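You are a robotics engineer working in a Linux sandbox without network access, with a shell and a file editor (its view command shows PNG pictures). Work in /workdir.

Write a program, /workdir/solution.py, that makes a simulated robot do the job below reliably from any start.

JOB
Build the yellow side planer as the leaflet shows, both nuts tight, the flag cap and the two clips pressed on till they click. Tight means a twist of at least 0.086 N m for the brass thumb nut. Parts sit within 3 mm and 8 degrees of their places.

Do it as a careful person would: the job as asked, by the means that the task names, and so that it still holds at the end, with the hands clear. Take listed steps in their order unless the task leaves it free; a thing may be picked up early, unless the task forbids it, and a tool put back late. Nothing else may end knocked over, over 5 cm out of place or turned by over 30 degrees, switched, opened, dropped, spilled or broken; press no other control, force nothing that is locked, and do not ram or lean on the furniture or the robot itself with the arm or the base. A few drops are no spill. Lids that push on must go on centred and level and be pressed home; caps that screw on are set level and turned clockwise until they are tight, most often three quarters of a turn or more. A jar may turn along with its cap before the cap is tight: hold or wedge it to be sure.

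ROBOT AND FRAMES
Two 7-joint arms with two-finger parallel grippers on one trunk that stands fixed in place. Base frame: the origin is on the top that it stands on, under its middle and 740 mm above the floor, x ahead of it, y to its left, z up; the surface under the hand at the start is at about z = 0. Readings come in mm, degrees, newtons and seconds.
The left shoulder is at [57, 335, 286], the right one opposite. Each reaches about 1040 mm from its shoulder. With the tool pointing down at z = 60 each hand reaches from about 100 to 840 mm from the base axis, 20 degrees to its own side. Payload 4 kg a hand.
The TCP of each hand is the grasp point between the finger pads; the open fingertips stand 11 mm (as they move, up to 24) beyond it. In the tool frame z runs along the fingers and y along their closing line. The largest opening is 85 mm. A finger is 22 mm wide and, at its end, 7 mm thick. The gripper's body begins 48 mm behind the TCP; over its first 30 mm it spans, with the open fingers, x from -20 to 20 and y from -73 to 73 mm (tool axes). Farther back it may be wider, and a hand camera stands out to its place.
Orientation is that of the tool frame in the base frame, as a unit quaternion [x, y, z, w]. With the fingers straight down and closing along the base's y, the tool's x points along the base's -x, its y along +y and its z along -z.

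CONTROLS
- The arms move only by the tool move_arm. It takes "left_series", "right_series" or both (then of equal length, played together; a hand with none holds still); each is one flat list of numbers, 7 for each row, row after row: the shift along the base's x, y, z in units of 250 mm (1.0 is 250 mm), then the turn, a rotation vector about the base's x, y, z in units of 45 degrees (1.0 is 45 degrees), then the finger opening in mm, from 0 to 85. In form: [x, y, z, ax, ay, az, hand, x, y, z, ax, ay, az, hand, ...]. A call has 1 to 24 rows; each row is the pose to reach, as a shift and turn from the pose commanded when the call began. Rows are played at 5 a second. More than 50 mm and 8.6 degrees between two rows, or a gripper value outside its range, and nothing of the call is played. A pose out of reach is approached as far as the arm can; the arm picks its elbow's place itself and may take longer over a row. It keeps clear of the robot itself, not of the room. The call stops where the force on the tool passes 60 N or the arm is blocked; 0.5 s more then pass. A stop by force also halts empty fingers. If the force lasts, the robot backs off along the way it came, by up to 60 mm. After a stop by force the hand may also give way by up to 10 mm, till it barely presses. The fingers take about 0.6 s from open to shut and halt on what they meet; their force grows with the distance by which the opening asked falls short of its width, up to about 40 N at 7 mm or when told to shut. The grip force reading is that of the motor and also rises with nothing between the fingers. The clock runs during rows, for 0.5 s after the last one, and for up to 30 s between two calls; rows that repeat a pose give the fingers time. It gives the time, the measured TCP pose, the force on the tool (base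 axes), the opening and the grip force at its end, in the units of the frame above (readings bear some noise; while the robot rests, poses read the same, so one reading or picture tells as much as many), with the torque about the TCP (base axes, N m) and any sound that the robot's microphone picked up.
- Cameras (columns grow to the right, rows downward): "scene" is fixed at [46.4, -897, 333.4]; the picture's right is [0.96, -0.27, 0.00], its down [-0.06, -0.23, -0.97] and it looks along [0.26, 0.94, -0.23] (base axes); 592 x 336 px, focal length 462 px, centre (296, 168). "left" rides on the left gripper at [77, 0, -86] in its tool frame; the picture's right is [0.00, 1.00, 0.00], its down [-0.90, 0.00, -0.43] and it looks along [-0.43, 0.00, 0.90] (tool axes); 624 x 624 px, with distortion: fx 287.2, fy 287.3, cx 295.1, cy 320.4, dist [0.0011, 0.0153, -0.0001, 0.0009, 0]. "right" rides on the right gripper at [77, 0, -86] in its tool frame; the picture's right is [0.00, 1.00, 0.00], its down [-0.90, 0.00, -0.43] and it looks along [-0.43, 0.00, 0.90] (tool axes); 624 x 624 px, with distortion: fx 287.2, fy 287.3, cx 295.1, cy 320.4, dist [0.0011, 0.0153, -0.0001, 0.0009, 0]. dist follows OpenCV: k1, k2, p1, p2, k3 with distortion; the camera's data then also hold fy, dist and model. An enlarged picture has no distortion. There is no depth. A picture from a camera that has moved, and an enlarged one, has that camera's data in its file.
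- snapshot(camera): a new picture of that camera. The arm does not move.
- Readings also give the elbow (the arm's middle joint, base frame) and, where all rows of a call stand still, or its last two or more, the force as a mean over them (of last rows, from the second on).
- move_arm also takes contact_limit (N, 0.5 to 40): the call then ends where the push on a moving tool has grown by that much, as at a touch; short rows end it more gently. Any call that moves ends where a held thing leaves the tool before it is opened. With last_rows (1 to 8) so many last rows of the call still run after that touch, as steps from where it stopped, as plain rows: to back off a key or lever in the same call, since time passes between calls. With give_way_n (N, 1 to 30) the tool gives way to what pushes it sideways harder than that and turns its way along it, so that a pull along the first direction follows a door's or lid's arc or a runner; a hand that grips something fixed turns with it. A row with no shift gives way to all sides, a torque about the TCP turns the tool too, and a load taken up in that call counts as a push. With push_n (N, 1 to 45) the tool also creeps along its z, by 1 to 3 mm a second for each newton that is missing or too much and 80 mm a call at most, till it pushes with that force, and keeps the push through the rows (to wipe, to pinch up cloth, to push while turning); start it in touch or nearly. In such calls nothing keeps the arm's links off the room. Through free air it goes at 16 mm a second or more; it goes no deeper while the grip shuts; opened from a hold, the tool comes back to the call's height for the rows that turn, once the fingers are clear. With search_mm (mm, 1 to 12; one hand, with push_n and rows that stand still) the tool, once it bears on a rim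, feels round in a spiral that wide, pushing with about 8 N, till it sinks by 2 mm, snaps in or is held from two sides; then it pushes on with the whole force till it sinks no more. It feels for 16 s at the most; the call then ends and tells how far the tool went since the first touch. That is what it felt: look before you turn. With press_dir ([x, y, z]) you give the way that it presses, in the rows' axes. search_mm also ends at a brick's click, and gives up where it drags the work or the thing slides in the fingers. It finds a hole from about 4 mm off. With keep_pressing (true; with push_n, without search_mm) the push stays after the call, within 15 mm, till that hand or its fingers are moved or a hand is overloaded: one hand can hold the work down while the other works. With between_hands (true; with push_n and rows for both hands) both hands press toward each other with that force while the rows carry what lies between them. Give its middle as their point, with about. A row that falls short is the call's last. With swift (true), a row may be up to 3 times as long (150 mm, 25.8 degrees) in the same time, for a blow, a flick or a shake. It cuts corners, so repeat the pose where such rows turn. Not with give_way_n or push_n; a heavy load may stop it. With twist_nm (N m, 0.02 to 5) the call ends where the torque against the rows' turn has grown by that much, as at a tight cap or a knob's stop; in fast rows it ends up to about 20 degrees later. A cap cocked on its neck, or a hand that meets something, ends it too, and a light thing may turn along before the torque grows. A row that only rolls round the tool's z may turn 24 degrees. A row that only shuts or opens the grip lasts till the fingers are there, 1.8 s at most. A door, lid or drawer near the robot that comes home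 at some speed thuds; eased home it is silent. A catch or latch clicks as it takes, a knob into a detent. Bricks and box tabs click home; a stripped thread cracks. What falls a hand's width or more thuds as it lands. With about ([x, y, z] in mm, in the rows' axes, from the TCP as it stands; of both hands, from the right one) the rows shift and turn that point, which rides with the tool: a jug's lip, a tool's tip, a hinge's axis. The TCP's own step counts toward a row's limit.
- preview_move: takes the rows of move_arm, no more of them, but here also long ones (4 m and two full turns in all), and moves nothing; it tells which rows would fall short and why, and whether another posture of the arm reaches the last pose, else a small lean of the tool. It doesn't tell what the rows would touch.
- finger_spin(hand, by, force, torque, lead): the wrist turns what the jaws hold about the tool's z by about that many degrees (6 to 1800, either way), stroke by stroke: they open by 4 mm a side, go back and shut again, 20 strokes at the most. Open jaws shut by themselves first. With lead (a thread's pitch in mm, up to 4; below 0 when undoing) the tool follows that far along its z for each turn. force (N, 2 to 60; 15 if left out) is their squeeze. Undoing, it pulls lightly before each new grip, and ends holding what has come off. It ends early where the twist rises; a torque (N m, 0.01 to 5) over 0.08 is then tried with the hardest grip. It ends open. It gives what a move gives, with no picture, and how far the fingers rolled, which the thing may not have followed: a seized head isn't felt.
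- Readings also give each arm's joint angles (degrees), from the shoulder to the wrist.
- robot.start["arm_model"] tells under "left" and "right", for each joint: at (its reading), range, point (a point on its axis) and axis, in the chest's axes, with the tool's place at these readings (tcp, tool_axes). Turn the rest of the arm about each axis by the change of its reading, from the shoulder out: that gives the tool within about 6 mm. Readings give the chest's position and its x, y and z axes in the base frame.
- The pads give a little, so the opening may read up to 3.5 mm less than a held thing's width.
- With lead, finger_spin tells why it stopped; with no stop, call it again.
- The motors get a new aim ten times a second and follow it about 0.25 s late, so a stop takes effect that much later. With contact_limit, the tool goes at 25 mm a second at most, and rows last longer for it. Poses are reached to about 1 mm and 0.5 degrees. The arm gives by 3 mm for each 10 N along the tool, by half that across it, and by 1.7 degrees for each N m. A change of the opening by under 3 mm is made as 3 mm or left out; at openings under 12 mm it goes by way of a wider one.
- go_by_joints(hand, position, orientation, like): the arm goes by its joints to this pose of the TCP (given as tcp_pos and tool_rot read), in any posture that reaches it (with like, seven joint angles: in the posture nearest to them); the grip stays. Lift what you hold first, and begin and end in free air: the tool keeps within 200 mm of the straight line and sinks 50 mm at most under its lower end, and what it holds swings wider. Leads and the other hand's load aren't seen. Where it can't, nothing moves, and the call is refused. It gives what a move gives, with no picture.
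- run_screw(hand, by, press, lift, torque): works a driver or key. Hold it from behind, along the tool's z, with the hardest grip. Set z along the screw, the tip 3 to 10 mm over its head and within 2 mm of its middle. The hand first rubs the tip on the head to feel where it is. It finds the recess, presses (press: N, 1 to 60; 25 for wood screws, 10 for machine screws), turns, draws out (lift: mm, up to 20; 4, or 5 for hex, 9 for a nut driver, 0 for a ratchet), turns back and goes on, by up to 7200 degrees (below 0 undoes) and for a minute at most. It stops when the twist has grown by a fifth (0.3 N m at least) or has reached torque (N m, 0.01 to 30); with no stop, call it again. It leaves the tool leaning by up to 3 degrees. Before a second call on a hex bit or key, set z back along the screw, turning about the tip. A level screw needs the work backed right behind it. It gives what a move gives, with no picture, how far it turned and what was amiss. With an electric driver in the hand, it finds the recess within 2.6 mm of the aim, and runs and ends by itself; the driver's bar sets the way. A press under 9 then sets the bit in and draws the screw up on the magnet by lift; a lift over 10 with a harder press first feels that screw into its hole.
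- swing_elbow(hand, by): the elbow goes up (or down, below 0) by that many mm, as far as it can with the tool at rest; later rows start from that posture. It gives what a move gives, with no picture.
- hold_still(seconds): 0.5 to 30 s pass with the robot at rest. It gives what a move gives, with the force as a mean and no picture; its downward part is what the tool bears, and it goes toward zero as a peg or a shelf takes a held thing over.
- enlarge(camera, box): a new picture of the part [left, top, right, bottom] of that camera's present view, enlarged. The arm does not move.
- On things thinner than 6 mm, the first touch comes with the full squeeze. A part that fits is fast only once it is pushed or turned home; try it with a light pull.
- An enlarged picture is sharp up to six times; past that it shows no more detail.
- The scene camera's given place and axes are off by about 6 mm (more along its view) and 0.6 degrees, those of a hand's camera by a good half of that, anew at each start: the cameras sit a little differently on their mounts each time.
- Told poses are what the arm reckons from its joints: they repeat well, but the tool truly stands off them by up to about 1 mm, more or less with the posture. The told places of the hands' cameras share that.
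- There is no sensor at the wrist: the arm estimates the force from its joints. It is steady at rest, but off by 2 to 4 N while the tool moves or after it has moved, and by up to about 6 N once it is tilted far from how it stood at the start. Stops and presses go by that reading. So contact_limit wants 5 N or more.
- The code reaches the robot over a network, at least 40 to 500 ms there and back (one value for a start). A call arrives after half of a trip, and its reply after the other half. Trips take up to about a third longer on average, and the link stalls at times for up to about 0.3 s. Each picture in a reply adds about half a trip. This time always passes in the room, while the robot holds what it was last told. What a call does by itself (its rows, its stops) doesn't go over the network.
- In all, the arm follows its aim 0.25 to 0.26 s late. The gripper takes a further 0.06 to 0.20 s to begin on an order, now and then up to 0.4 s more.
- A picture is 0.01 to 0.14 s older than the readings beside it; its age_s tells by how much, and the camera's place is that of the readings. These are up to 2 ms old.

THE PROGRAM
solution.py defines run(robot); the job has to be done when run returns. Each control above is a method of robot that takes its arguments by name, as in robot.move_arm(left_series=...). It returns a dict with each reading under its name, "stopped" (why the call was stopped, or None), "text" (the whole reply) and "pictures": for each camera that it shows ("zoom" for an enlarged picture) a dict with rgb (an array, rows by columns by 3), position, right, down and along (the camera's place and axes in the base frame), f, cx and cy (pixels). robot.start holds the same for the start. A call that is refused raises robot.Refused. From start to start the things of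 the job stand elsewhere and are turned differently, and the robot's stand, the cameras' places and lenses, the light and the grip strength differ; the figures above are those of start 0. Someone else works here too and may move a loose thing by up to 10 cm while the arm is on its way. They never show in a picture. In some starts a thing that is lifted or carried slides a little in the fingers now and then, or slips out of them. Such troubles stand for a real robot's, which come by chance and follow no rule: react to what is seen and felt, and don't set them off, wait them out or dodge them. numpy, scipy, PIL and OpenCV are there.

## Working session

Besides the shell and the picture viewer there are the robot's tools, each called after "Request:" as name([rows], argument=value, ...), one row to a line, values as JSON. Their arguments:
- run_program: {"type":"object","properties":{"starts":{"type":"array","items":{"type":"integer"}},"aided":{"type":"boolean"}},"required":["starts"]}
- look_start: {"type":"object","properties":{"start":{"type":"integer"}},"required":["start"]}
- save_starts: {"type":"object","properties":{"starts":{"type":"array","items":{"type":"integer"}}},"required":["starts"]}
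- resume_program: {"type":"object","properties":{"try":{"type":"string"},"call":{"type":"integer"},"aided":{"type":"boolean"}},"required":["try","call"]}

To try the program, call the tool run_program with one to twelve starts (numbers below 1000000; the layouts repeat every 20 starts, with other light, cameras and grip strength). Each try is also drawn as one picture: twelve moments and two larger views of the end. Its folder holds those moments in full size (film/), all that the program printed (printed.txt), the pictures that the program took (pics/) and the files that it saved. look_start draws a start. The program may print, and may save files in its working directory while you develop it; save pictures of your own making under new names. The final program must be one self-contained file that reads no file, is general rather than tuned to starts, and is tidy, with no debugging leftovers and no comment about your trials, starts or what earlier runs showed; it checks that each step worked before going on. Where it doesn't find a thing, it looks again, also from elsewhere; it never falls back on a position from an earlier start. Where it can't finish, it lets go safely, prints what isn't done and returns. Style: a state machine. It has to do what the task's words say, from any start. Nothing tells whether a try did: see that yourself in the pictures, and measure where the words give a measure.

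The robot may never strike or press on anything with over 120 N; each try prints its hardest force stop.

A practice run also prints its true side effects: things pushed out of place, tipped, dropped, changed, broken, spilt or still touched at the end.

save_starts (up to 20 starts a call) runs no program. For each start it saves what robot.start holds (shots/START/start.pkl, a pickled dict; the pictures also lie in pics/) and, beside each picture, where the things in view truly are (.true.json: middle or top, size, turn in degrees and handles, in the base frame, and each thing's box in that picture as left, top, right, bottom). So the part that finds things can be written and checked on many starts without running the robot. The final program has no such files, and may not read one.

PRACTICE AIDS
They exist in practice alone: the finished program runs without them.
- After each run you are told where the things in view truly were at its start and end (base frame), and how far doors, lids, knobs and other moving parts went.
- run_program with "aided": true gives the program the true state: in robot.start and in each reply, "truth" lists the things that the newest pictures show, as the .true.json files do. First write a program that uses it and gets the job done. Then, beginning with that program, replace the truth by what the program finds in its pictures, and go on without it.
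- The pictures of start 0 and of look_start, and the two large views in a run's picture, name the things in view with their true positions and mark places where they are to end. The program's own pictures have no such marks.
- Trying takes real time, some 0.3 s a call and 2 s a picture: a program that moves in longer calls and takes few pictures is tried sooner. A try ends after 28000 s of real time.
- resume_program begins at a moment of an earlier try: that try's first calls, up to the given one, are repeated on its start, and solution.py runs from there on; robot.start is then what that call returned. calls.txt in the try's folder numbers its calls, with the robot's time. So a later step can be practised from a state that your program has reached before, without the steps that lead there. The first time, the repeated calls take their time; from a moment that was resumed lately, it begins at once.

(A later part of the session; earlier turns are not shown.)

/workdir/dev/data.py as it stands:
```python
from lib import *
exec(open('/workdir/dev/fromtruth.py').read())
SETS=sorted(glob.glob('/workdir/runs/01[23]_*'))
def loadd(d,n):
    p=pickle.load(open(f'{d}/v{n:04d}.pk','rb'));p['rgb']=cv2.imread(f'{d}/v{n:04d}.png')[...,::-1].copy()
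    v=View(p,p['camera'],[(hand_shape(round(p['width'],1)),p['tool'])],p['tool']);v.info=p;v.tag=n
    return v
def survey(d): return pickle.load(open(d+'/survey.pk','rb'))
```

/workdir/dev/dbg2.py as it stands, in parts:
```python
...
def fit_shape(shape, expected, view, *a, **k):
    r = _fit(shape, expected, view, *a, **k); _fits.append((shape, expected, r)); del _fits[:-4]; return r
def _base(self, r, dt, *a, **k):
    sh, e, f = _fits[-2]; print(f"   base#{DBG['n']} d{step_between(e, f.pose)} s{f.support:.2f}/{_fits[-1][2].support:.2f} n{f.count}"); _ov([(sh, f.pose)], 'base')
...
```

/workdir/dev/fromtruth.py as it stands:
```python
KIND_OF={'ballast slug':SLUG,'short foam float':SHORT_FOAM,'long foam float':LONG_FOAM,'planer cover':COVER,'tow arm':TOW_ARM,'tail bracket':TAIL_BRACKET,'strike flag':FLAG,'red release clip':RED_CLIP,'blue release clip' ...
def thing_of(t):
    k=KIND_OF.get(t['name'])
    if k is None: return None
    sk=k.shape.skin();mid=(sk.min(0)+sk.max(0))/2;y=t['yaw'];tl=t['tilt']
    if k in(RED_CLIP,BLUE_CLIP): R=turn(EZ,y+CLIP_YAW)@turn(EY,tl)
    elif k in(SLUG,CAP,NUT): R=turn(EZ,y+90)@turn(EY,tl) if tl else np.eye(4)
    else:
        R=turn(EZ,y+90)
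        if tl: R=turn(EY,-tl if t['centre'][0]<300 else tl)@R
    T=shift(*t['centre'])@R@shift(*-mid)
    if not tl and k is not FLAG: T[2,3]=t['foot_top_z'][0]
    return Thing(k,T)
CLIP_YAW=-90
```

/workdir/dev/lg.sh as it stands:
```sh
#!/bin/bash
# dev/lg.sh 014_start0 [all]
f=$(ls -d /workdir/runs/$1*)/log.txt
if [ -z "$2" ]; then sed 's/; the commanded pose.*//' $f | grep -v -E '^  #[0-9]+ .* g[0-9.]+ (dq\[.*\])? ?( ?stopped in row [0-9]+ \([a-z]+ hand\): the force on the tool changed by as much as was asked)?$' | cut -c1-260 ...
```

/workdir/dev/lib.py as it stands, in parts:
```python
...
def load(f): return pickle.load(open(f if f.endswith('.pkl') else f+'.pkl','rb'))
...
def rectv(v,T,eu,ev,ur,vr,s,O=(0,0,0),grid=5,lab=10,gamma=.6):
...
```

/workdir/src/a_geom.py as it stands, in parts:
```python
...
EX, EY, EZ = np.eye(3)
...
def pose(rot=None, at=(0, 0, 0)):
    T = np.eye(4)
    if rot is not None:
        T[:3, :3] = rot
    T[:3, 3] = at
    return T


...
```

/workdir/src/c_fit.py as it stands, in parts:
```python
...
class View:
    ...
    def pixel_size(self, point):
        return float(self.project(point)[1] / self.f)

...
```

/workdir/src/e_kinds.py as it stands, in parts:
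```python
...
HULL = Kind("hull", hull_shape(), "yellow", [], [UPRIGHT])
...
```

View /workdir/runs/017_start0/film.png

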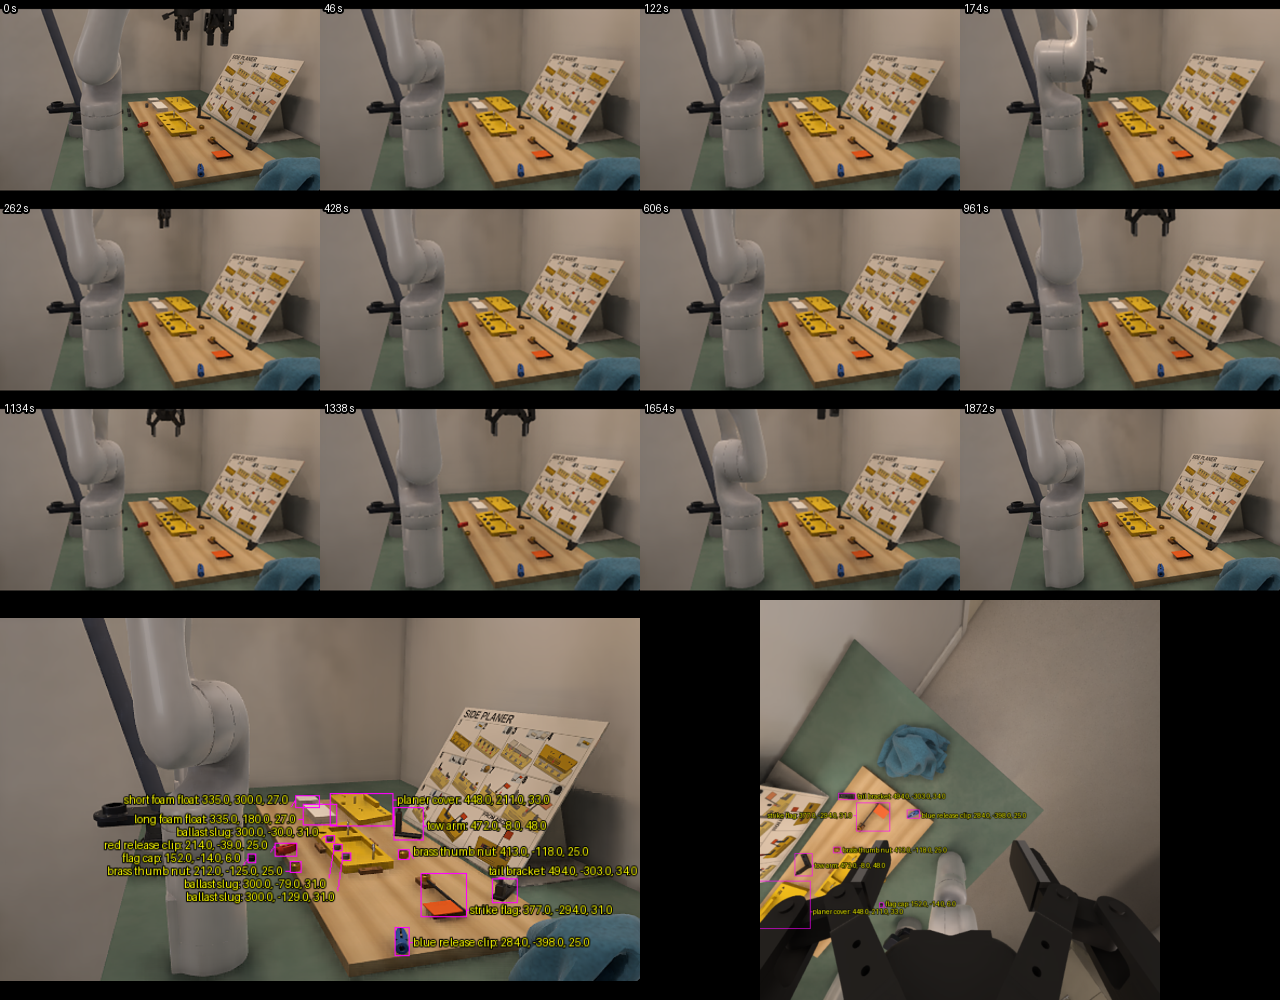

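```bash
cd /workdir && dev/lg.sh 017_start24 | head -150; cat dev/lib.py | head -80
```

```text
[FIND_HULL #0 t0]
   id#4 hull[455.2 198.3  38.9] up[ 0. -0.  1.] s0.65 f0.80 v1.00 w1.76 0.4s
   id#8 hull[455.5 187.3  38.8] up[-0.  0.  1.] s0.56 f0.78 v0.97 w1.70 0.4s
   id#9 hull[331.  -44.   38.4] up[-0. -0.  1.] s0.91 f0.64 v1.00 w1.83 0.4s
[CALIBRATE #9 t30]
   cal left [ 1.   5.4 -3.7  0.2 -0.  -0.4] [330.9 -40.2  19.7] yaw 0.15 s0.99 0.99
   cal right [ 1.   2.8 -9.1  0.2 -0.  -0.4] [329.7 -39.8  20. ] yaw 0.06 s0.99 0.99
[SURVEY #18 t66]
   id#23 cover[453.6 205.6  33.4] up[ 0. -0.  1.] s0.97 f0.81 v1.00 w2.10 0.5s
   id#24 long foam [333.8 180.3  26.9] up[-0.  0.  1.] s0.99 f0.97 v1.00 w2.30 0.4s
   id#25 short foam[333.4 299.7  27. ] up[-0. -0.  1.] s0.99 f0.94 v1.00 w2.32 0.5s
   id#26 thumb nut[399.5  11.6  24.3] up[-0.  0.  1.] s0.86 f0.98 v1.00 w2.22 0.3s
   id#27 thumb nut[373.  -20.8  39.9] up[-1.  -0.1 -0. ] s0.41 f0.57 v1.00 w1.01 UNSURE 0.6s
   id#28 slug[210.1 276.1  27. ] up[ 0. -0.  1.] s0.75 f0.73 v1.00 w1.93 1.4s
   id#29 slug[151.2 216.9   9. ] up[ 0. -0.  1.] s0.70 f0.77 v1.00 w1.91 0.8s
   id#30 slug[167.3 150.    9. ] up[ 0. -0.  1.] s0.71 f0.68 v1.00 w1.78 0.9s
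   id#31 slug[272.  238.2  27. ] up[-0. -0.  1.] s0.78 f0.71 v1.00 w1.94 0.9s
   id#35 flag[ 376.6 -293.5   29.7] up[-0.  0.  1.] s0.95 f0.88 v0.78 w2.18 0.3s
   id#36 red clip[ 178.7 -275.7    7.5] up[-1.  0. -0.] s0.90 f0.97 v1.00 w2.21 0.5s
   id#37 blue clip[ 193.2 -380.    15.6] up[-0.9 -0.3 -0.4] s0.93 f0.92 v1.00 w2.18 0.5s
   id#38 thumb nut[ 224.3 -164.2   24.3] up[-0. -0.  1.] s0.84 f0.75 v1.00 w1.89 0.5s
   id#39 tow arm[ 320.9 -198.7   47.2] up[ 0. -0.  1.] s0.89 f0.77 v1.00 w1.91 2.4s
   id#40 tail brack[ 316.  -346.    32.8] up[0. 0. 1.] s0.91 f0.91 v1.00 w2.13 1.7s
   id#41 tail brack[ 195.4 -356.7   24.1] up[-0.8  0.6 -0. ] s0.41 f0.55 v1.00 w1.02 UNSURE 3.1s
   id#42 flag cap[ 369.2 -504.3    6. ] up[ 0. -0.  1.] s0.36 f0.38 v1.00 w0.84 UNSURE 1.2s
   id#43 flag cap[ 245.2 -196.4   24. ] up[ 0. -0.  1.] s0.77 f0.70 v1.00 w1.78 2.0s
   surveyed; missing {} clutter 1
[CHOOSE #43 t108]
== slug[167.3 150.    9. ] up[ 0. -0.  1.] r c0.1 lean 0/0 w15/27 g0.0   3s
[APPROACH #43 t108]
   confirm#46 slug[167.  150.5   9. ] up[ 0. -0.  1.] s0.72 f0.80 v1.00 w1.70 d[-0.3  0.5 -0.   0.  -0.1 -1.8]
[GRASP #46 t142]
   feel#48 free d[ 0.   0.1  0.   0.2  0.1 -0. ] F[-0.8 -1.1  1.7]
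GRASP: the fingers did not shut on the slug
[RECOVER #50 t150]
[SURVEY #50 t150]
   id#55 cover[453.8 205.5  33.4] up[ 0. -0.  1.] s0.97 f0.80 v1.00 w2.10 0.7s
   id#56 thumb nut[372.9 -20.7  39.7] up[-1.  -0.1 -0.1] s0.48 f0.60 v1.00 w1.09 UNSURE 0.7s
   id#57 slug[ 84.3 185.    9. ] up[ 0. -0.  1.] s0.66 f0.69 v1.00 w1.80 1.0s
   id#58 slug[272.1 238.1  27. ] up[-0. -0.  1.] s0.76 f0.72 v1.00 w1.92 0.9s
   id#63 flag cap[ 244.8 -196.3   24. ] up[ 0. -0.  1.] s0.79 f0.70 v1.00 w1.73 2.1s
   surveyed; missing {} clutter 1
[CHOOSE #63 t190]
== slug[ 84.3 185.    9. ] up[ 0. -0.  1.] r c0.3 lean 0/0 w15/27 g0.0   3s
[APPROACH #63 t190]
   confirm#66 slug[ 83.8 185.5   9. ] up[ 0. -0.  1.] s0.71 f0.71 v1.00 w1.89 d[-0.5  0.4  0.  -0.1  0.1  0.4]
[GRASP #66 t213]
   feel#68 free d[-0.1  0.  -0.2 -0.  -0.1 -0.1] F[ 0.  -1.4  0.3]
[CARRY #70 t220]
   inhand#71 d[ 0.2  0.1 -0.  -0.   1.   0. ] s0.90 n118 w14.9 0.0s
[INSERT #72 t225]
   base#73 d[-0.1  0.5 -0.1 -0.  -0.  -0. ] s0.99/0.99 n253
   inhand#74 d[ 0.1  0.  -0.   0.   0.4 -0. ] s0.94 n118 w14.9 0.1s
   feel#76 free d[-0.3  0.4  2.6 -0.  -0.3  0.1] F[-0.4 -1.1  6.8]
   inhand#77 d[ 0.2 -0.2  0.1 -0.2  0.2  0. ] s0.76 n117 w14.9 0.0s
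[RELEASE #77 t228]
   seat#80 slug d[ 0.   0.1  0.9 -0.5 -0.1 -0. ] s0.94 n86
[CHOOSE #80 t231]
== slug[272.1 238.1  27. ] up[-0. -0.  1.] l c0.4 lean 10/10 w15/27 g0.0   2s
[APPROACH #80 t231]
   confirm#85 slug[272.  238.2  27. ] up[-0. -0.  1.] s0.77 f0.59 v1.00 w1.80 d[-0.   0.2  0.  -0.1 -0.1 -0.3]
[GRASP #85 t246]
   feel#87 free d[-0.2  0.5 -0.1  0.1 -0.   0.2] F[-1.   0.2  0. ]
[CARRY #89 t253]
   inhand#90 d[ 0.4  0.1  0.4  0.2 -0.3 -0. ] s0.92 n126 w14.9 0.0s
[INSERT #91 t257]
   base#92 d[-0.2  0.1 -0.1 -0.1  0.  -0. ] s0.98/0.98 n479
   inhand#93 d[-0.  -0.   0.1  0.2  0.3 -0. ] s0.93 n127 w14.9 0.0s
   feel#95 free d[-0.  -0.4  2.3  0.1 -0.4  0.3] F[-0.5  1.8  5.7]
   inhand#96 d[ 0.   0.   0.   0.1  0.4 -0. ] s0.80 n127 w14.9 0.0s
[RELEASE #96 t261]
   seat#99 slug d[ 0.1 -0.1 -0.3 -0.1 -0.4 -0.1] s0.92 n88
[CHOOSE #99 t264]
== slug[151.2 216.9   9. ] up[ 0. -0.  1.] r c0.4 lean 0/0 w15/27 g0.0   2s
[APPROACH #99 t264]
   confirm#104 slug[150.8 217.4   9. ] up[ 0. -0.  1.] s0.75 f0.72 v1.00 w1.96 d[-0.3  0.5  0.  -0.  -0.1  0.5]
[GRASP #104 t281]
   feel#106 free d[-0.6 -0.  -0.4 -0.1  0.2 -0. ] F[-0.4 -1.5  0.3]
[CARRY #108 t289]
   inhand#109 d[ 0.8 -0.1  0.3  0.1  0.7 -0. ] s0.94 n118 w14.9 0.0s
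[INSERT #110 t292]
   base#111 d[-0.2  0.5 -0.1 -0.   0.  -0.1] s0.99/0.99 n485
   inhand#112 d[ 0.1 -0.  -0.   0.1  0.5  0. ] s0.96 n117 w14.9 0.0s
   feel#114 free d[ 0.2  0.3  2.9 -0.1  0.1 -0. ] F[-1.5 -2.6  7.2]
   inhand#115 d[ -6.6  -0.1   3.6   0.  -16.3  -0. ] s0.83 n122 w14.9 0.3s
   base#117 d[-0.1  0.4 -0.1 -0.   0.  -0.2] s0.98/0.98 n483
   inhand#118 d[ 6.8  0.1 -3.5  0.2 17.4  0. ] s0.96 n118 w14.9 0.3s
   feel#120 hit d[ 0.2  0.3 12.3  0.2  0.1  0.2] F[-1.2 -1.   0. ]
   inhand#121 d[-0.3 -0.  -0.1  0.  -0.7 -0. ] s0.95 n118 w14.9 0.0s
   base#123 d[ 0.  -0.1 -0.  -0.   0.  -0. ] s0.97/0.97 n481
   inhand#124 d[-0.   0.  -0.   0.  -0.4  0. ] s0.96 n119 w14.9 0.0s
   feel#126 hit d[-0.1  0.6 12.2 -0.2 -0.2  0.1] F[-0.5  0.   0.2]
   inhand#127 d[-0.  -0.  -0.   0.  -0.2  0. ] s0.95 n119 w14.9 0.1s
   base#129 d[ 0.2  0.3  0.1 -0.   0.   0. ] s0.98/0.98 n482
   inhand#130 d[ 0.   0.  -0.   0.  -0.1  0. ] s0.96 n119 w14.9 0.0s
   feel#132 free d[ 0.1  0.3  2.4  0.1 -0.1  0. ] F[-1.4 -0.7  5.3]
   inhand#133 d[ -9.   -0.1  -2.8   0.7 -45.5   0.3] s0.85 n114 w14.9 0.3s
   base#135 d[ 0.1 -0.4 -0.1 -0.   0.  -0.2] s0.97/0.97 n484
   inhand#136 d[ 9.2  0.   2.5 -0.3 45.  -0.1] s0.96 n117 w14.9 0.4s
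   feel#138 hit d[ 0.2 -0.2 12.3 -0.   0.2  0.1] F[-1.5 -0.4  0.8]
   inhand#139 d[-0.2  0.2 -0.1 -0.2 -0.5 -0. ] s0.89 n118 w14.9 0.1s
   base#141 d[ 0.   0.  -0.1 -0.   0.  -0. ] s0.98/0.98 n483
   inhand#142 d[-0.1  0.1  0.  -0.3 -0.3 -0. ] s0.91 n120 w14.9 0.1s
   feel#144 hit d[-0.3  0.  12.4 -0.2  0.2  0.1] F[-0.7 -1.6  0.5]
   inhand#145 d[-0.  -0.  -0.1 -0.2 -0.1 -0. ] s0.92 n118 w14.9 0.1s
   base#147 d[-0.1 -0.1 -0.2 -0.   0.   0. ] s0.98/0.98 n483
   inhand#148 d[-0.   0.1 -0.  -0.2 -0.1 -0. ] s0.94 n118 w14.9 0.1s
   feel#150 hit d[ 0.4  0.3 13.   0.1 -0.   0.1] F[-0.6 -1.   1.5]
   inhand#151 d[ 0.  -0.  -0.  -0.2  0.1 -0. ] s0.92 n120 w14.9 0.0s
   base#153 d[ 0.2  0.3 -0.4  0.   0.  -0. ] s0.99/0.99 n483
   inhand#154 d[ 0.   0.  -0.  -0.2  0.  -0. ] s0.96 n119 w14.9 0.1s
   feel#156 hit d[-0.5  0.3  3.4 -0.2  0.1  0.1] F[-0.3 -0.7  1. ]
   inhand#157 d[ -8.8  -0.3  -2.6   0.7 -42.7   0.3] s0.85 n120 w14.9 0.4s
INSERT: the slug did not go on; it is taken anew
[CARRY #158 t334]
   inhand#159 d[ 8.9  0.3  2.4 -0.5 42.6 -0.2] s0.96 n120 w14.9 0.4s
[SET_ASIDE #160 t339]
   inhand#161 d[-0.   0.1  0.  -0.1  0.  -0. ] s0.96 n119 w14.9 0.1s
   feel#163 hit d[-0.1  0.4  3.  -0.1  0.1 -0. ] F[-0.9 -1.4  0.6]
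[CHOOSE #165 t344]
== slug[150.8 217.4   9. ] up[ 0. -0.  1.] r c0.5 lean 0/0 w15/27 g0.0   2s
[APPROACH #165 t344]
   confirm#167 slug[150.2 218.3   9.1] up[ 0. -0.  1.] s0.76 f0.71 v1.00 w1.97 d[-0.6  0.8  0.1 -0.1 -0.1 -0.1]
[GRASP #167 t348]
   feel#169 free d[-0.3 -0.5 -0.5  0.  -0.1  0.2] F[-1.5 -1.7 -0.6]
[CARRY #171 t355]
   inhand#172 d[ 0.6 -0.1  0.2  0.   0.4 -0. ] s0.94 n117 w14.9 0.0s
[INSERT #173 t359]
   base#174 d[ 0.3 -0.8 -0.3 -0.   0.   0.1] s0.99/0.99 n504
   inhand#175 d[ 0.1 -0.  -0.   0.1  0.3 -0. ] s0.95 n117 w14.9 0.0s
   feel#177 hit d[ 0.2  0.2  3.  -0.2  0.2  0.1] F[-0.3 -0.6  0.8]
   inhand#178 d[ -6.4  -0.1   3.   -0.6 -16.   -0. ] s0.85 n124 w14.9 0.4s
   base#180 d[-0.5  0.1 -0.2 -0.   0.   0.1] s0.99/0.99 n503
   inhand#181 d[ 6.6  0.1 -3.2  0.7 16.7  0.1] s0.96 n116 w14.9 0.3s
   feel#183 hit d[ 0.  -0.2  3.  -0.2  0.  -0.1] F[ 0.3 -0.5  0.2]
   inhand#184 d[ -3.9   0.   -2.4   0.2 -21.2   0. ] s0.83 n120 w14.9 0.3s
   base#186 d[-0.6  0.2 -0.3 -0.   0.   0.2] s0.99/0.99 n503
   inhand#187 d[ 4.1 -0.   2.1  0.2 21.4  0. ] s0.96 n117 w14.9 0.3s
   feel#189 hit d[ 0.1 -0.  13.1  0.2  0.1  0.1] F[-0.3 -1.8  0.2]
   inhand#190 d[-0.2  0.1  0.  -0.1 -0.3  0. ] s0.96 n118 w14.9 0.0s
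   base#192 d[ 0.5  0.2  0.1 -0.   0.   0. ] s0.99/0.99 n506
   inhand#193 d[-0.  -0.   0.  -0.  -0.1 -0. ] s0.96 n119 w14.9 0.0s
   feel#195 free d[-0.3  0.2  2.8  0.1  0.   0.1] F[-0.5 -2.4  6.4]
   inhand#196 d[ -3.9   0.   -3.    0.1 -23.    0. ] s0.84 n124 w14.9 0.3s
   base#198 d[-0.2 -0.1 -0.2 -0.   0.   0. ] s0.99/0.99 n504
   inhand#199 d[ 4.  -0.   2.9 -0.2 23.2 -0. ] s0.96 n119 w14.9 0.3s
   feel#201 hit d[-0.   0.1 13.  -0.1 -0.2  0.1] F[-0.6 -1.5  1. ]
   inhand#202 d[-0.1  0.   0.  -0.1 -0.2  0. ] s0.96 n118 w14.9 0.0s
   base#204 d[ 0.1  0.2  0.1 -0.   0.   0. ] s0.99/0.99 n503
   inhand#205 d[-0.  -0.   0.  -0.1 -0.1  0. ] s0.96 n118 w14.9 0.0s
import pickle,sys,glob,os
PIXEL_ORIGIN=0.0; EDGE_FLOOR=0.012; EDGE_DOUBT=4.0
for _f in sorted(glob.glob('/workdir/src/*.py')):
    exec(compile(open(_f).read(),_f,'exec'))
np.set_printoptions(precision=2,suppress=True,linewidth=200)
def told(p): 
    R=np.c_[p['right'],p['down'],p['along']]; U,_,V=np.linalg.svd(R); return pose(U@V,p['position'])
def load(f): return pickle.load(open(f if f.endswith('.pkl') else f+'.pkl','rb'))
def draw(view,items,s=1.5,gamma=.7):
    im=(255*(view.picture['rgb'][...,::-1]/255.)**gamma).astype(np.uint8); im=cv2.resize(im,None,fx=s,fy=s,interpolation=cv2.INTER_CUBIC)
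    for sh,T in items:
        P,n,o=edge_points(sh,T,view); u=view.project(apply(T,P))[0]
        for a,oo in zip(u,o): cv2.circle(im,tuple(np.round(((a+.5)*s-.5)*8).astype(int)),7,(0,0,255) if oo else (255,0,0),-1,cv2.LINE_AA,3)
    return im
def tile(ims,cols,out=None):
    h=max(i.shape[0] for i in ims);w=max(i.shape[1] for i in ims)
    ims=[cv2.copyMakeBorder(i,0,h-i.shape[0],0,w-i.shape[1],0) for i in ims]
    while len(ims)%cols: ims.append(ims[0]*0)
    im=np.vstack([np.hstack(ims[k:k+cols]) for k in range(0,len(ims),cols)])
    if out: cv2.imwrite(out,im)
    return im
def bundle(make,par,views,Ts,free,sig,iters=6,spread0=.6,shared=False,verbose=True):
    """fit shape parameters and per-view (or one shared) pose"""
    par=dict(par); Ts=[T.copy() for T in Ts]; T0=[T.copy() for T in Ts]
    n=1 if shared else len(views)
    for it in range(iters):
        spread=max(.15,spread0*.65**it); sh=make(par); A=[];b=[]
        shs=[make({**par,k:par[k]+1e-3}) for k in free]
        for i,v in enumerate(views):
            j=0 if shared else i; T=Ts[j]
            e=Edges(sh,T,v,2*spread+.3)
            if not len(e.points): continue
            m,w,sl=e.pulls(T,spread); J=np.zeros((len(m),len(free)+6*n)); J[:,len(free)+6*j:len(free)+6*j+6]=sl
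            for k,s2 in enumerate(shs):
                P2=edge_points(s2,T,v)[0]; d,idx=cKDTree(P2).query(e.points)
                J[:,k]=np.where(d<.05,np.sum(((P2[idx]-e.points)@T[:3,:3].T)*sl[:,:3],1)/1e-3,0)
            J[:,:len(free)]=np.clip(J[:,:len(free)],-3,3)
            A.append(J*np.sqrt(w)[:,None]/.3);b.append(m*np.sqrt(w)/.3)
        res=np.concatenate(b)*.3
        for j in range(n):
            J=np.zeros((6,len(free)+6*n));J[:,len(free)+6*j:len(free)+6*j+6]=np.diag(1/np.array(sig,float));A.append(J);b.append(step_between(Ts[j],T0[j])/sig)
        J=np.zeros((len(free),len(free)+6*n));J[:,:len(free)]=np.eye(len(free))*2;A.append(J);b.append(np.zeros(len(free)))
        x=np.linalg.lstsq(np.vstack(A),np.concatenate(b),rcond=None)[0]
        for k,name in enumerate(free): par[name]+=x[k]
        for j in range(n): Ts[j]=nudged(Ts[j],x[len(free)+6*j:len(free)+6*j+6])
    if verbose: print({k:round(float(par[k]),2) for k in free},'rms',res.std())
    return par,Ts
_a=np.radians(25.5); NOM=pose(np.c_[[0,1,0],[-np.cos(_a),0,-np.sin(_a)],[-np.sin(_a),0,np.cos(_a)]],[77,0,-86])
def tool_of(p,h): return pose(told(p)[:3,:3]@NOM[:3,:3].T,p['state'][h+'_tcp_pos'])
def view0(f,h):
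    X,H=pickle.load(open('/workdir/dev/he.pk','rb'))[h,'tcp']; p=load(f)
    return View(p,shift(330,-40,30)@inv(H)@tool_of(p,h)@X)
def rectv(v,T,eu,ev,ur,vr,s,O=(0,0,0),grid=5,lab=10,gamma=.6):
    uu,vv=np.meshgrid(np.arange(ur[0],ur[1],1/s),np.arange(vr[0],vr[1],1/s))
    P=apply(T,np.array(O,float)+uu[...,None]*np.array(eu,float)+vv[...,None]*np.array(ev,float))
    u=v.project(P)[0].astype(np.float32)
    im=cv2.remap(v.picture['rgb'],u[...,0],u[...,1],cv2.INTER_CUBIC)[...,::-1].copy()
    im=(255*(im/255.)**gamma).astype(np.uint8); o=im.copy()
    for a in range(int(np.ceil(ur[0]/grid))*grid,int(ur[1]),grid):
        x=int(round((a-ur[0])*s)); cv2.line(o,(x,0),(x,im.shape[0]),(255,255,0) if a%lab else (255,0,255),1)
    for a in range(int(np.ceil(vr[0]/grid))*grid,int(vr[1]),grid):
        y=int(round((a-vr[0])*s)); cv2.line(o,(0,y),(im.shape[1],y),(255,255,0) if a%lab else (255,0,255),1)
    im=cv2.addWeighted(im,.8,o,.2,0)
    for a in range(int(np.ceil(ur[0]/lab))*lab,int(ur[1]),lab): cv2.putText(im,str(a),(int((a-ur[0])*s)-8,10),0,.35,(255,255,255),1)
    for a in range(int(np.ceil(vr[0]/lab))*lab,int(vr[1]),lab): cv2.putText(im,str(a),(0,int((a-vr[0])*s)+3),0,.35,(255,255,255),1)
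    return im
def view0(f,h):
    X,H=pickle.load(open('/workdir/dev/he.pk','rb'))[h,'cam']; p=load(f)
    return View(p,shift(330,-40,31)@inv(H)@told(p)@X)
def loadv(run,n,inhand=False):
    d=glob.glob(f'/workdir/runs/{run:03d}*')[0];p=pickle.load(open(f'{d}/v{n:04d}.pk','rb'));p['rgb']=cv2.imread(f'{d}/v{n:04d}.png')[...,::-1].copy()
    v=View(p,p['camera'],[(hand_shape(round(p['width'],1)),p['tool'])],p['tool']);v.info=p
    return v
```

```bash
cd /workdir && cat > dev/m_hole.py <<'EOF'
from data import *
ims=[]
for d,n,s in (('017_start24',73,72),('017_start0',50,49),('017_start21',None,None)):
    d='/workdir/runs/'+d
    if n is None:
        n=int(sorted(glob.glob(d+'/o*_base.jpg'))[0].split('/o')[-1][:4]); s=n-1
    v=loadd(d,n); st=pickle.load(open(f'{d}/s{s:04d}_INSERT.pk','rb'))
    f=fit_shape(HULL.shape,st['hull'],v,(2,2,1.5,.3,.3,.7),2.5); print(f.support,f.pose[:3,3],v.pixel_size(f.pose[:3,3]))
    ims.append(rectv(v,f.pose,EY,EX,(-105,75),(-48,-12),7,O=(0,0,13),grid=5))
cv2.imwrite('/workdir/v/m.jpg',np.vstack(ims))
EOF
python3 dev/m_hole.py; cat shots/0/pics/*scene*.true.json | head -c 1500; ls runs/017_start0 | grep -v -E '^(o|v|s)[0-9]'
```

```text
0.9551242359452022 [329.54 -39.32  17.96] 0.3680776785107283
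0.9341906040276242 [330.74 -40.1   18.38] 0.3697782057332388
0.964584479702336 [330.47   9.72  17.69] 0.35846096833514174
{"time_s": 0.0, "things": [{"name": "ballast slug", "centre": [190.0, 150.0, 9.0], "size": [15.0, 15.0, 18.0], "yaw": -174.0, "tilt": 0, "foot_top_z": [0.0, 18.0], "box": [236, 191, 243, 200]}, {"name": "ballast slug", "centre": [196.0, 221.0, 9.0], "size": [15.0, 15.0, 18.0], "yaw": 10.0, "tilt": 0, "foot_top_z": [0.0, 18.0], "box": [235, 183, 241, 191]}, {"name": "ballast slug", "centre": [282.0, 214.0, 27.0], "size": [15.0, 15.0, 18.0], "yaw": 62.0, "tilt": 0, "foot_top_z": [18.0, 36.0], "box": [269, 175, 275, 183]}, {"name": "short foam float", "centre": [335.0, 300.0, 27.0], "size": [49.0, 49.0, 18.0], "yaw": -90.0, "tilt": 0, "foot_top_z": [18.0, 36.0], "box": [273, 164, 295, 175]}, {"name": "long foam float", "centre": [335.0, 180.0, 27.0], "size": [114.0, 49.0, 18.0], "yaw": -90.0, "tilt": 0, "foot_top_z": [18.0, 36.0], "box": [280, 172, 311, 191]}, {"name": "planer cover", "centre": [448.0, 211.0, 33.0], "size": [250.0, 90.0, 31.0], "yaw": 89.0, "tilt": 0, "foot_top_z": [18.0, 49.0], "box": [305, 162, 363, 192]}, {"name": "tow arm", "centre": [472.0, -8.0, 48.0], "size": [57.0, 18.0, 59.0], "yaw": -37.0, "tilt": 0, "foot_top_z": [18.0, 77.0], "box": [364, 175, 391, 205]}, {"name": "tail bracket", "centre": [494.0, -303.0, 34.0], "size": [55.0, 18.0, 31.0], "yaw": 35.0, "tilt": 0, "foot_top_z": [18.0, 49.0], "box": [455, 241, 478, 263]}, {"name": "strike flag", "centre": [377.0, -294.0, 31.0], "size": [53.0, 123.0, 9.0], "yaw": -180.0, "tilt": 0, "foot_top_z": [26.0, calls.txt
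film
film.png
log.txt
pics
printed.txt
solution.py
start0.pk
```

View /workdir/v/m.jpg

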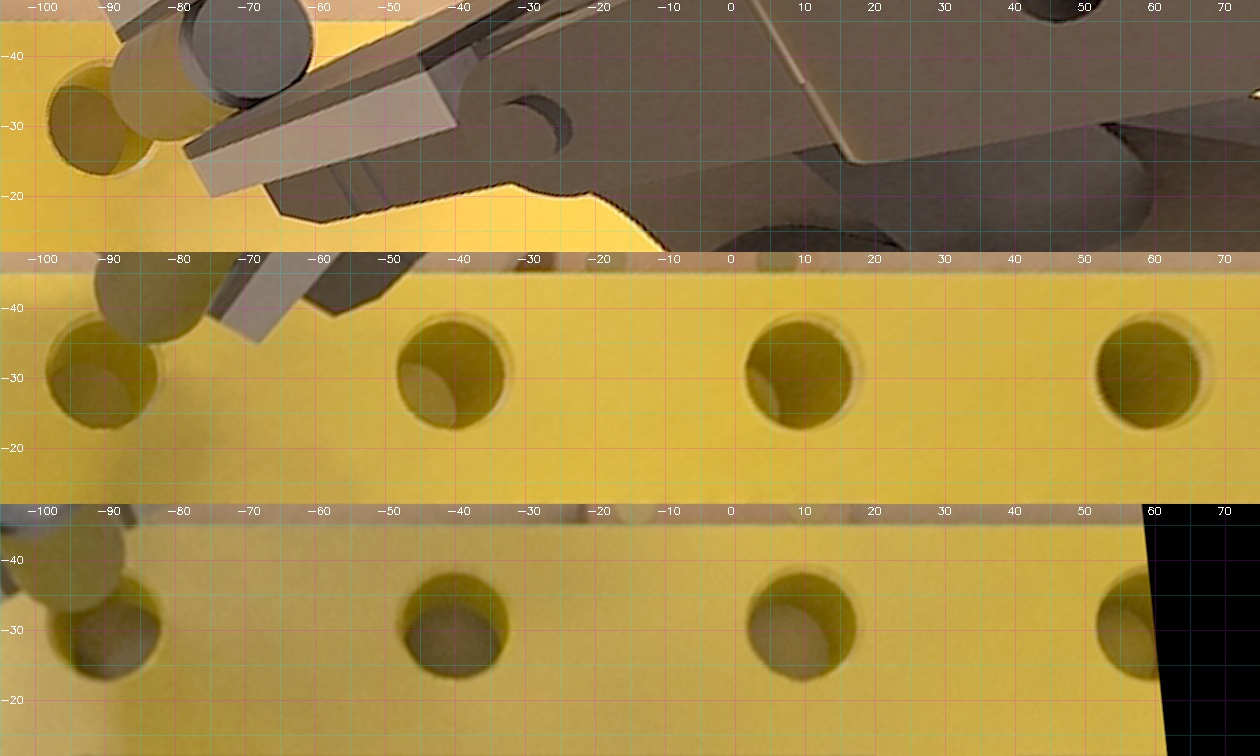

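```bash
cd /workdir && dev/lg.sh 017_start21 | awk '/== long foam/{f=1} f' | head -70; dev/lg.sh 017_start21 | grep -n -E "foam|NO PLAN" | tail -30
```

```text
== long foam [167.2 274.4   8.9] up[-0. -0.  1.] r c4.7 lean 37/37 w49/54 g0.0   1s
[APPROACH #117 t235]
   confirm#132 long foam [167.2 274.8   8.6] up[-0. -0.  1.] s0.86 f0.78 v1.00 w2.03 d[ 0.1  0.4 -0.3  0.  -0.  -0. ]
[GRASP #132 t253]
   feel#134 free d[ 0.1 -0.  -0.2 -0.2  0.2  0.1] F[-1.1  0.5 -2.1]
[CARRY #136 t260]
   inhand#137 d[-2.7 -0.1  8.5  0.  12.3 -0.1] s0.59 n193 w43.2 0.3s
[INSERT #140 t273]
   base#141 d[ 0.2  0.9  0.2 -0.  -0.   0.1] s0.96/0.96 n141
   inhand#142 d[ -2.    0.2  11.   -0.  -12.    0.2] s0.86 n245 w43.2 0.3s
   feel#144 free d[ 0.2 -0.4 -0.4 -0.1 -0.   0.1] F[ 0.9  1.5 -1.4]
   inhand#145 d[ 0.   0.  -0.1 -0.  -0.  -0. ] s0.87 n245 w43.2 0.0s
[RELEASE #145 t277]
   seat#148 long foam  d[-0.   0.3  4.6  5.1 -0.   0. ] s0.75 n306
RELEASE: the long foam float is not on its seat
[RECOVER #148 t279]
[SURVEY #148 t279]
   id#154 cover[454.5 254.3  33.4] up[ 0. -0.  1.] s0.97 f0.77 v1.00 w2.10 0.7s
   id#155 long foam [343.3 -22.6  35. ] up[0. 0. 1.] s0.78 f0.25 v0.60 w0.84 UNSURE 1.0s
   id#156 tow arm[464.9 -63.   47.4] up[-0.  0.  1.] s0.91 f0.78 v1.00 w2.00 2.4s
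   id#157 slug[352.1  39.2  38.5] up[-0.9  0.3  0. ] s0.38 f0.25 v0.82 w0.35 UNSURE 4.1s
   id#162 long foam [343.8 -24.3  35.1] up[0. 0. 1.] s0.79 f0.25 v0.60 w0.85 UNSURE 1.1s
   id#166 long foam [343.3 -23.6  35. ] up[0. 0. 1.] s0.75 f0.25 v0.59 w0.81 UNSURE 1.1s
   id#170 long foam [344.5 -26.3  35.1] up[0. 0. 1.] s0.92 f0.25 v0.40 w0.98 UNSURE 1.0s
   id#174 long foam [343.6 -20.5  35. ] up[-0.  0.  1.] s0.74 f0.25 v0.60 w0.80 UNSURE 1.2s
   id#178 long foam [343.7 -23.3  35. ] up[0. 0. 1.] s0.76 f0.25 v0.60 w0.82 UNSURE 1.1s
   id#182 long foam [344.5 -22.9  35. ] up[ 0. -0.  1.] s0.75 f0.25 v0.59 w0.81 UNSURE 1.1s
   id#186 long foam [344.5 -24.2  35.1] up[0. 0. 1.] s0.75 f0.25 v0.60 w0.81 UNSURE 1.1s
   surveyed; missing {'long foam float': 1} clutter 1
[CHOOSE #192 t454]
CHOOSE: no long foam float is to be seen
[RECOVER #192 t454]
[SURVEY #192 t454]
   id#196 cover[454.2 254.5  33.4] up[ 0. -0.  1.] s0.97 f0.76 v1.00 w2.10 0.8s
   id#197 long foam [343.2 -22.4  35. ] up[0. 0. 1.] s0.78 f0.25 v0.60 w0.84 UNSURE 0.9s
   id#198 tow arm[464.7 -62.7  47.4] up[-0.  0.  1.] s0.91 f0.78 v1.00 w1.98 2.4s
   id#199 tail brack[356.2  35.3  35.6] up[-0.9 -0.3 -0.2] s0.51 f0.25 v0.72 w0.40 UNSURE 3.9s
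   id#203 long foam [343.9 -24.3  35. ] up[0. 0. 1.] s0.80 f0.25 v0.60 w0.86 UNSURE 1.0s
   id#207 long foam [343.  -23.6  35. ] up[ 0. -0.  1.] s0.77 f0.25 v0.58 w0.83 UNSURE 1.0s
   id#211 long foam [344.5 -26.6  35.1] up[0. 0. 1.] s0.93 f0.25 v0.40 w0.99 UNSURE 1.0s
   id#215 long foam [344.  -20.5  35. ] up[0. 0. 1.] s0.72 f0.25 v0.60 w0.78 UNSURE 1.0s
   id#219 long foam [343.3 -23.2  35. ] up[0. 0. 1.] s0.75 f0.25 v0.60 w0.81 UNSURE 1.0s
   id#223 long foam [344.4 -23.   35. ] up[0. 0. 1.] s0.75 f0.25 v0.59 w0.81 UNSURE 1.0s
   id#227 long foam [343.9 -24.1  35. ] up[0. 0. 1.] s0.75 f0.25 v0.60 w0.81 UNSURE 1.0s
   surveyed; missing {'long foam float': 1} clutter 1
[CHOOSE #233 t623]
CHOOSE: no long foam float is to be seen
[RECOVER #233 t623]
[SURVEY #233 t623]
   id#237 cover[454.6 254.3  33.4] up[ 0. -0.  1.] s0.97 f0.77 v1.00 w2.09 0.6s
   id#238 long foam [343.4 -22.5  35. ] up[0. 0. 1.] s0.78 f0.25 v0.60 w0.84 UNSURE 0.8s
   id#239 tow arm[464.9 -62.8  47.4] up[-0.  0.  1.] s0.91 f0.77 v1.00 w1.95 1.9s
   id#240 flag cap[350.1  40.2  37.7] up[-1.  -0.2 -0. ] s0.34 f0.25 v0.59 w0.28 UNSURE 3.1s
   id#244 long foam [343.9 -24.2  35. ] up[0. 0. 1.] s0.79 f0.25 v0.60 w0.85 UNSURE 0.8s
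   id#248 long foam [343.  -23.7  35. ] up[-0.  0.  1.] s0.75 f0.25 v0.59 w0.81 UNSURE 0.9s
   id#252 long foam [344.8 -26.5  35.1] up[0. 0. 1.] s0.93 f0.25 v0.39 w0.99 UNSURE 0.9s
   id#256 long foam [343.5 -21.1  35.9] up[0.  0.1 1. ] s0.99 f0.25 v0.68 w0.98 UNSURE 0.8s
   id#260 long foam [343.9 -23.2  35. ] up[0. 0. 1.] s0.75 f0.25 v0.60 w0.81 UNSURE 0.8s
   id#264 long foam [344.2 -20.4  38.3] up[-0.   0.1  1. ] s0.94 f0.25 v0.76 w0.91 UNSURE 0.8s
   id#268 long foam [344.  -24.2  35. ] up[0. 0. 1.] s0.75 f0.25 v0.60 w0.81 UNSURE 0.9s
   id#272 long foam [739.5 444.6   9. ] up[-0. -0.  1.] s0.57 f0.43 v0.84 w1.25 UNSURE 0.3s
   id#273 long foam [-64.8 495.4   9. ] up[ 0. -0.  1.] s0.42 f0.48 v1.00 w1.12 UNSURE 0.4s
   id#277 long foam [ -68.  -492.5    9. ] up[0. 0. 1.] s0.73 f0.25 v0.70 w1.14 UNSURE 0.3s
   id#278 long foam [ 737.3 -445.9    9. ] up[0. 0. 1.] s0.64 f0.66 v0.75 w1.60 0.4s
   surveyed; missing {} clutter 1
[CHOOSE #278 t790]
== NO PLAN long foam float 31s
CHOOSE: the long foam float lies where no hand can take it
[RECOVER #278 t790]
[SURVEY #278 t790]
232:   id#456 long foam [343.3 -23.9  35. ] up[-0.  0.  1.] s0.78 f0.25 v0.58 w0.84 UNSURE 1.1s
233:   id#460 long foam [344.6 -26.6  35.1] up[0. 0. 1.] s0.94 f0.25 v0.40 w1.00 UNSURE 1.1s
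234:   id#464 long foam [343.6 -20.5  35. ] up[-0.  0.  1.] s0.75 f0.25 v0.60 w0.81 UNSURE 1.2s
235:   id#468 long foam [343.7 -23.1  35. ] up[0. 0. 1.] s0.75 f0.25 v0.60 w0.81 UNSURE 1.1s
236:   id#472 long foam [344.7 -22.8  35.1] up[-0.  0.  1.] s0.77 f0.25 v0.59 w0.83 UNSURE 1.1s
237:   id#476 long foam [344.1 -24.2  35. ] up[0. 0. 1.] s0.76 f0.25 v0.60 w0.82 UNSURE 1.2s
238:   surveyed; missing {'long foam float': 1} clutter 1
240:CHOOSE: no long foam float is to be seen
244:   id#487 long foam [343.3 -22.7  35. ] up[0. 0. 1.] s0.79 f0.25 v0.60 w0.85 UNSURE 0.9s
247:   id#493 long foam [343.8 -24.3  35.1] up[0. 0. 1.] s0.79 f0.25 v0.60 w0.85 UNSURE 1.1s
248:   id#497 long foam [343.2 -23.7  35. ] up[-0.  0.  1.] s0.74 f0.25 v0.59 w0.80 UNSURE 0.9s
249:   id#501 long foam [344.3 -26.5  35.1] up[0. 0. 1.] s0.93 f0.25 v0.40 w0.99 UNSURE 1.1s
250:   id#505 long foam [343.6 -20.4  35. ] up[-0.  0.  1.] s0.74 f0.25 v0.60 w0.80 UNSURE 1.1s
251:   id#509 long foam [343.6 -23.2  35. ] up[0. 0. 1.] s0.75 f0.25 v0.60 w0.81 UNSURE 1.0s
252:   id#513 long foam [344.5 -22.6  35. ] up[-0.  0.  1.] s0.75 f0.25 v0.60 w0.81 UNSURE 0.9s
253:   id#517 long foam [344.3 -24.1  35. ] up[0. 0. 1.] s0.75 f0.25 v0.60 w0.81 UNSURE 1.1s
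254:   id#521 long foam [738.8 444.2   9. ] up[0. 0. 1.] s0.54 f0.50 v0.87 w1.35 0.4s
257:== NO PLAN long foam float 32s
258:CHOOSE: the long foam float lies where no hand can take it
262:   id#525 long foam [343.4 -22.6  35. ] up[0. 0. 1.] s0.79 f0.25 v0.60 w0.85 UNSURE 0.8s
265:   id#531 long foam [343.6 -24.1  35.1] up[0. 0. 1.] s0.79 f0.25 v0.60 w0.85 UNSURE 1.0s
266:   id#535 long foam [343.2 -23.9  35.1] up[-0. -0.  1.] s0.76 f0.25 v0.59 w0.82 UNSURE 0.9s
267:   id#539 long foam [344.5 -26.9  35.1] up[0. 0. 1.] s0.94 f0.25 v0.41 w1.00 UNSURE 0.9s
268:   id#543 long foam [343.4 -20.7  35. ] up[-0.  0.  1.] s0.74 f0.25 v0.60 w0.80 UNSURE 0.8s
269:   id#547 long foam [343.7 -23.   35. ] up[0. 0. 1.] s0.75 f0.25 v0.60 w0.81 UNSURE 0.9s
270:   id#551 long foam [344.6 -22.9  35. ] up[-0.  0.  1.] s0.76 f0.25 v0.59 w0.82 UNSURE 1.1s
271:   id#555 long foam [343.9 -23.1  38.1] up[ 0.  -0.1  1. ] s0.99 f0.25 v0.76 w0.94 UNSURE 1.0s
272:   surveyed; missing {'long foam float': 1} clutter 1
274:CHOOSE: no long foam float is to be seen
276:Not done: long foam float, short foam float, cover, tow arm, tail bracket, thumb nut, thumb nut, flag, flag cap, red clip, blue clip
```

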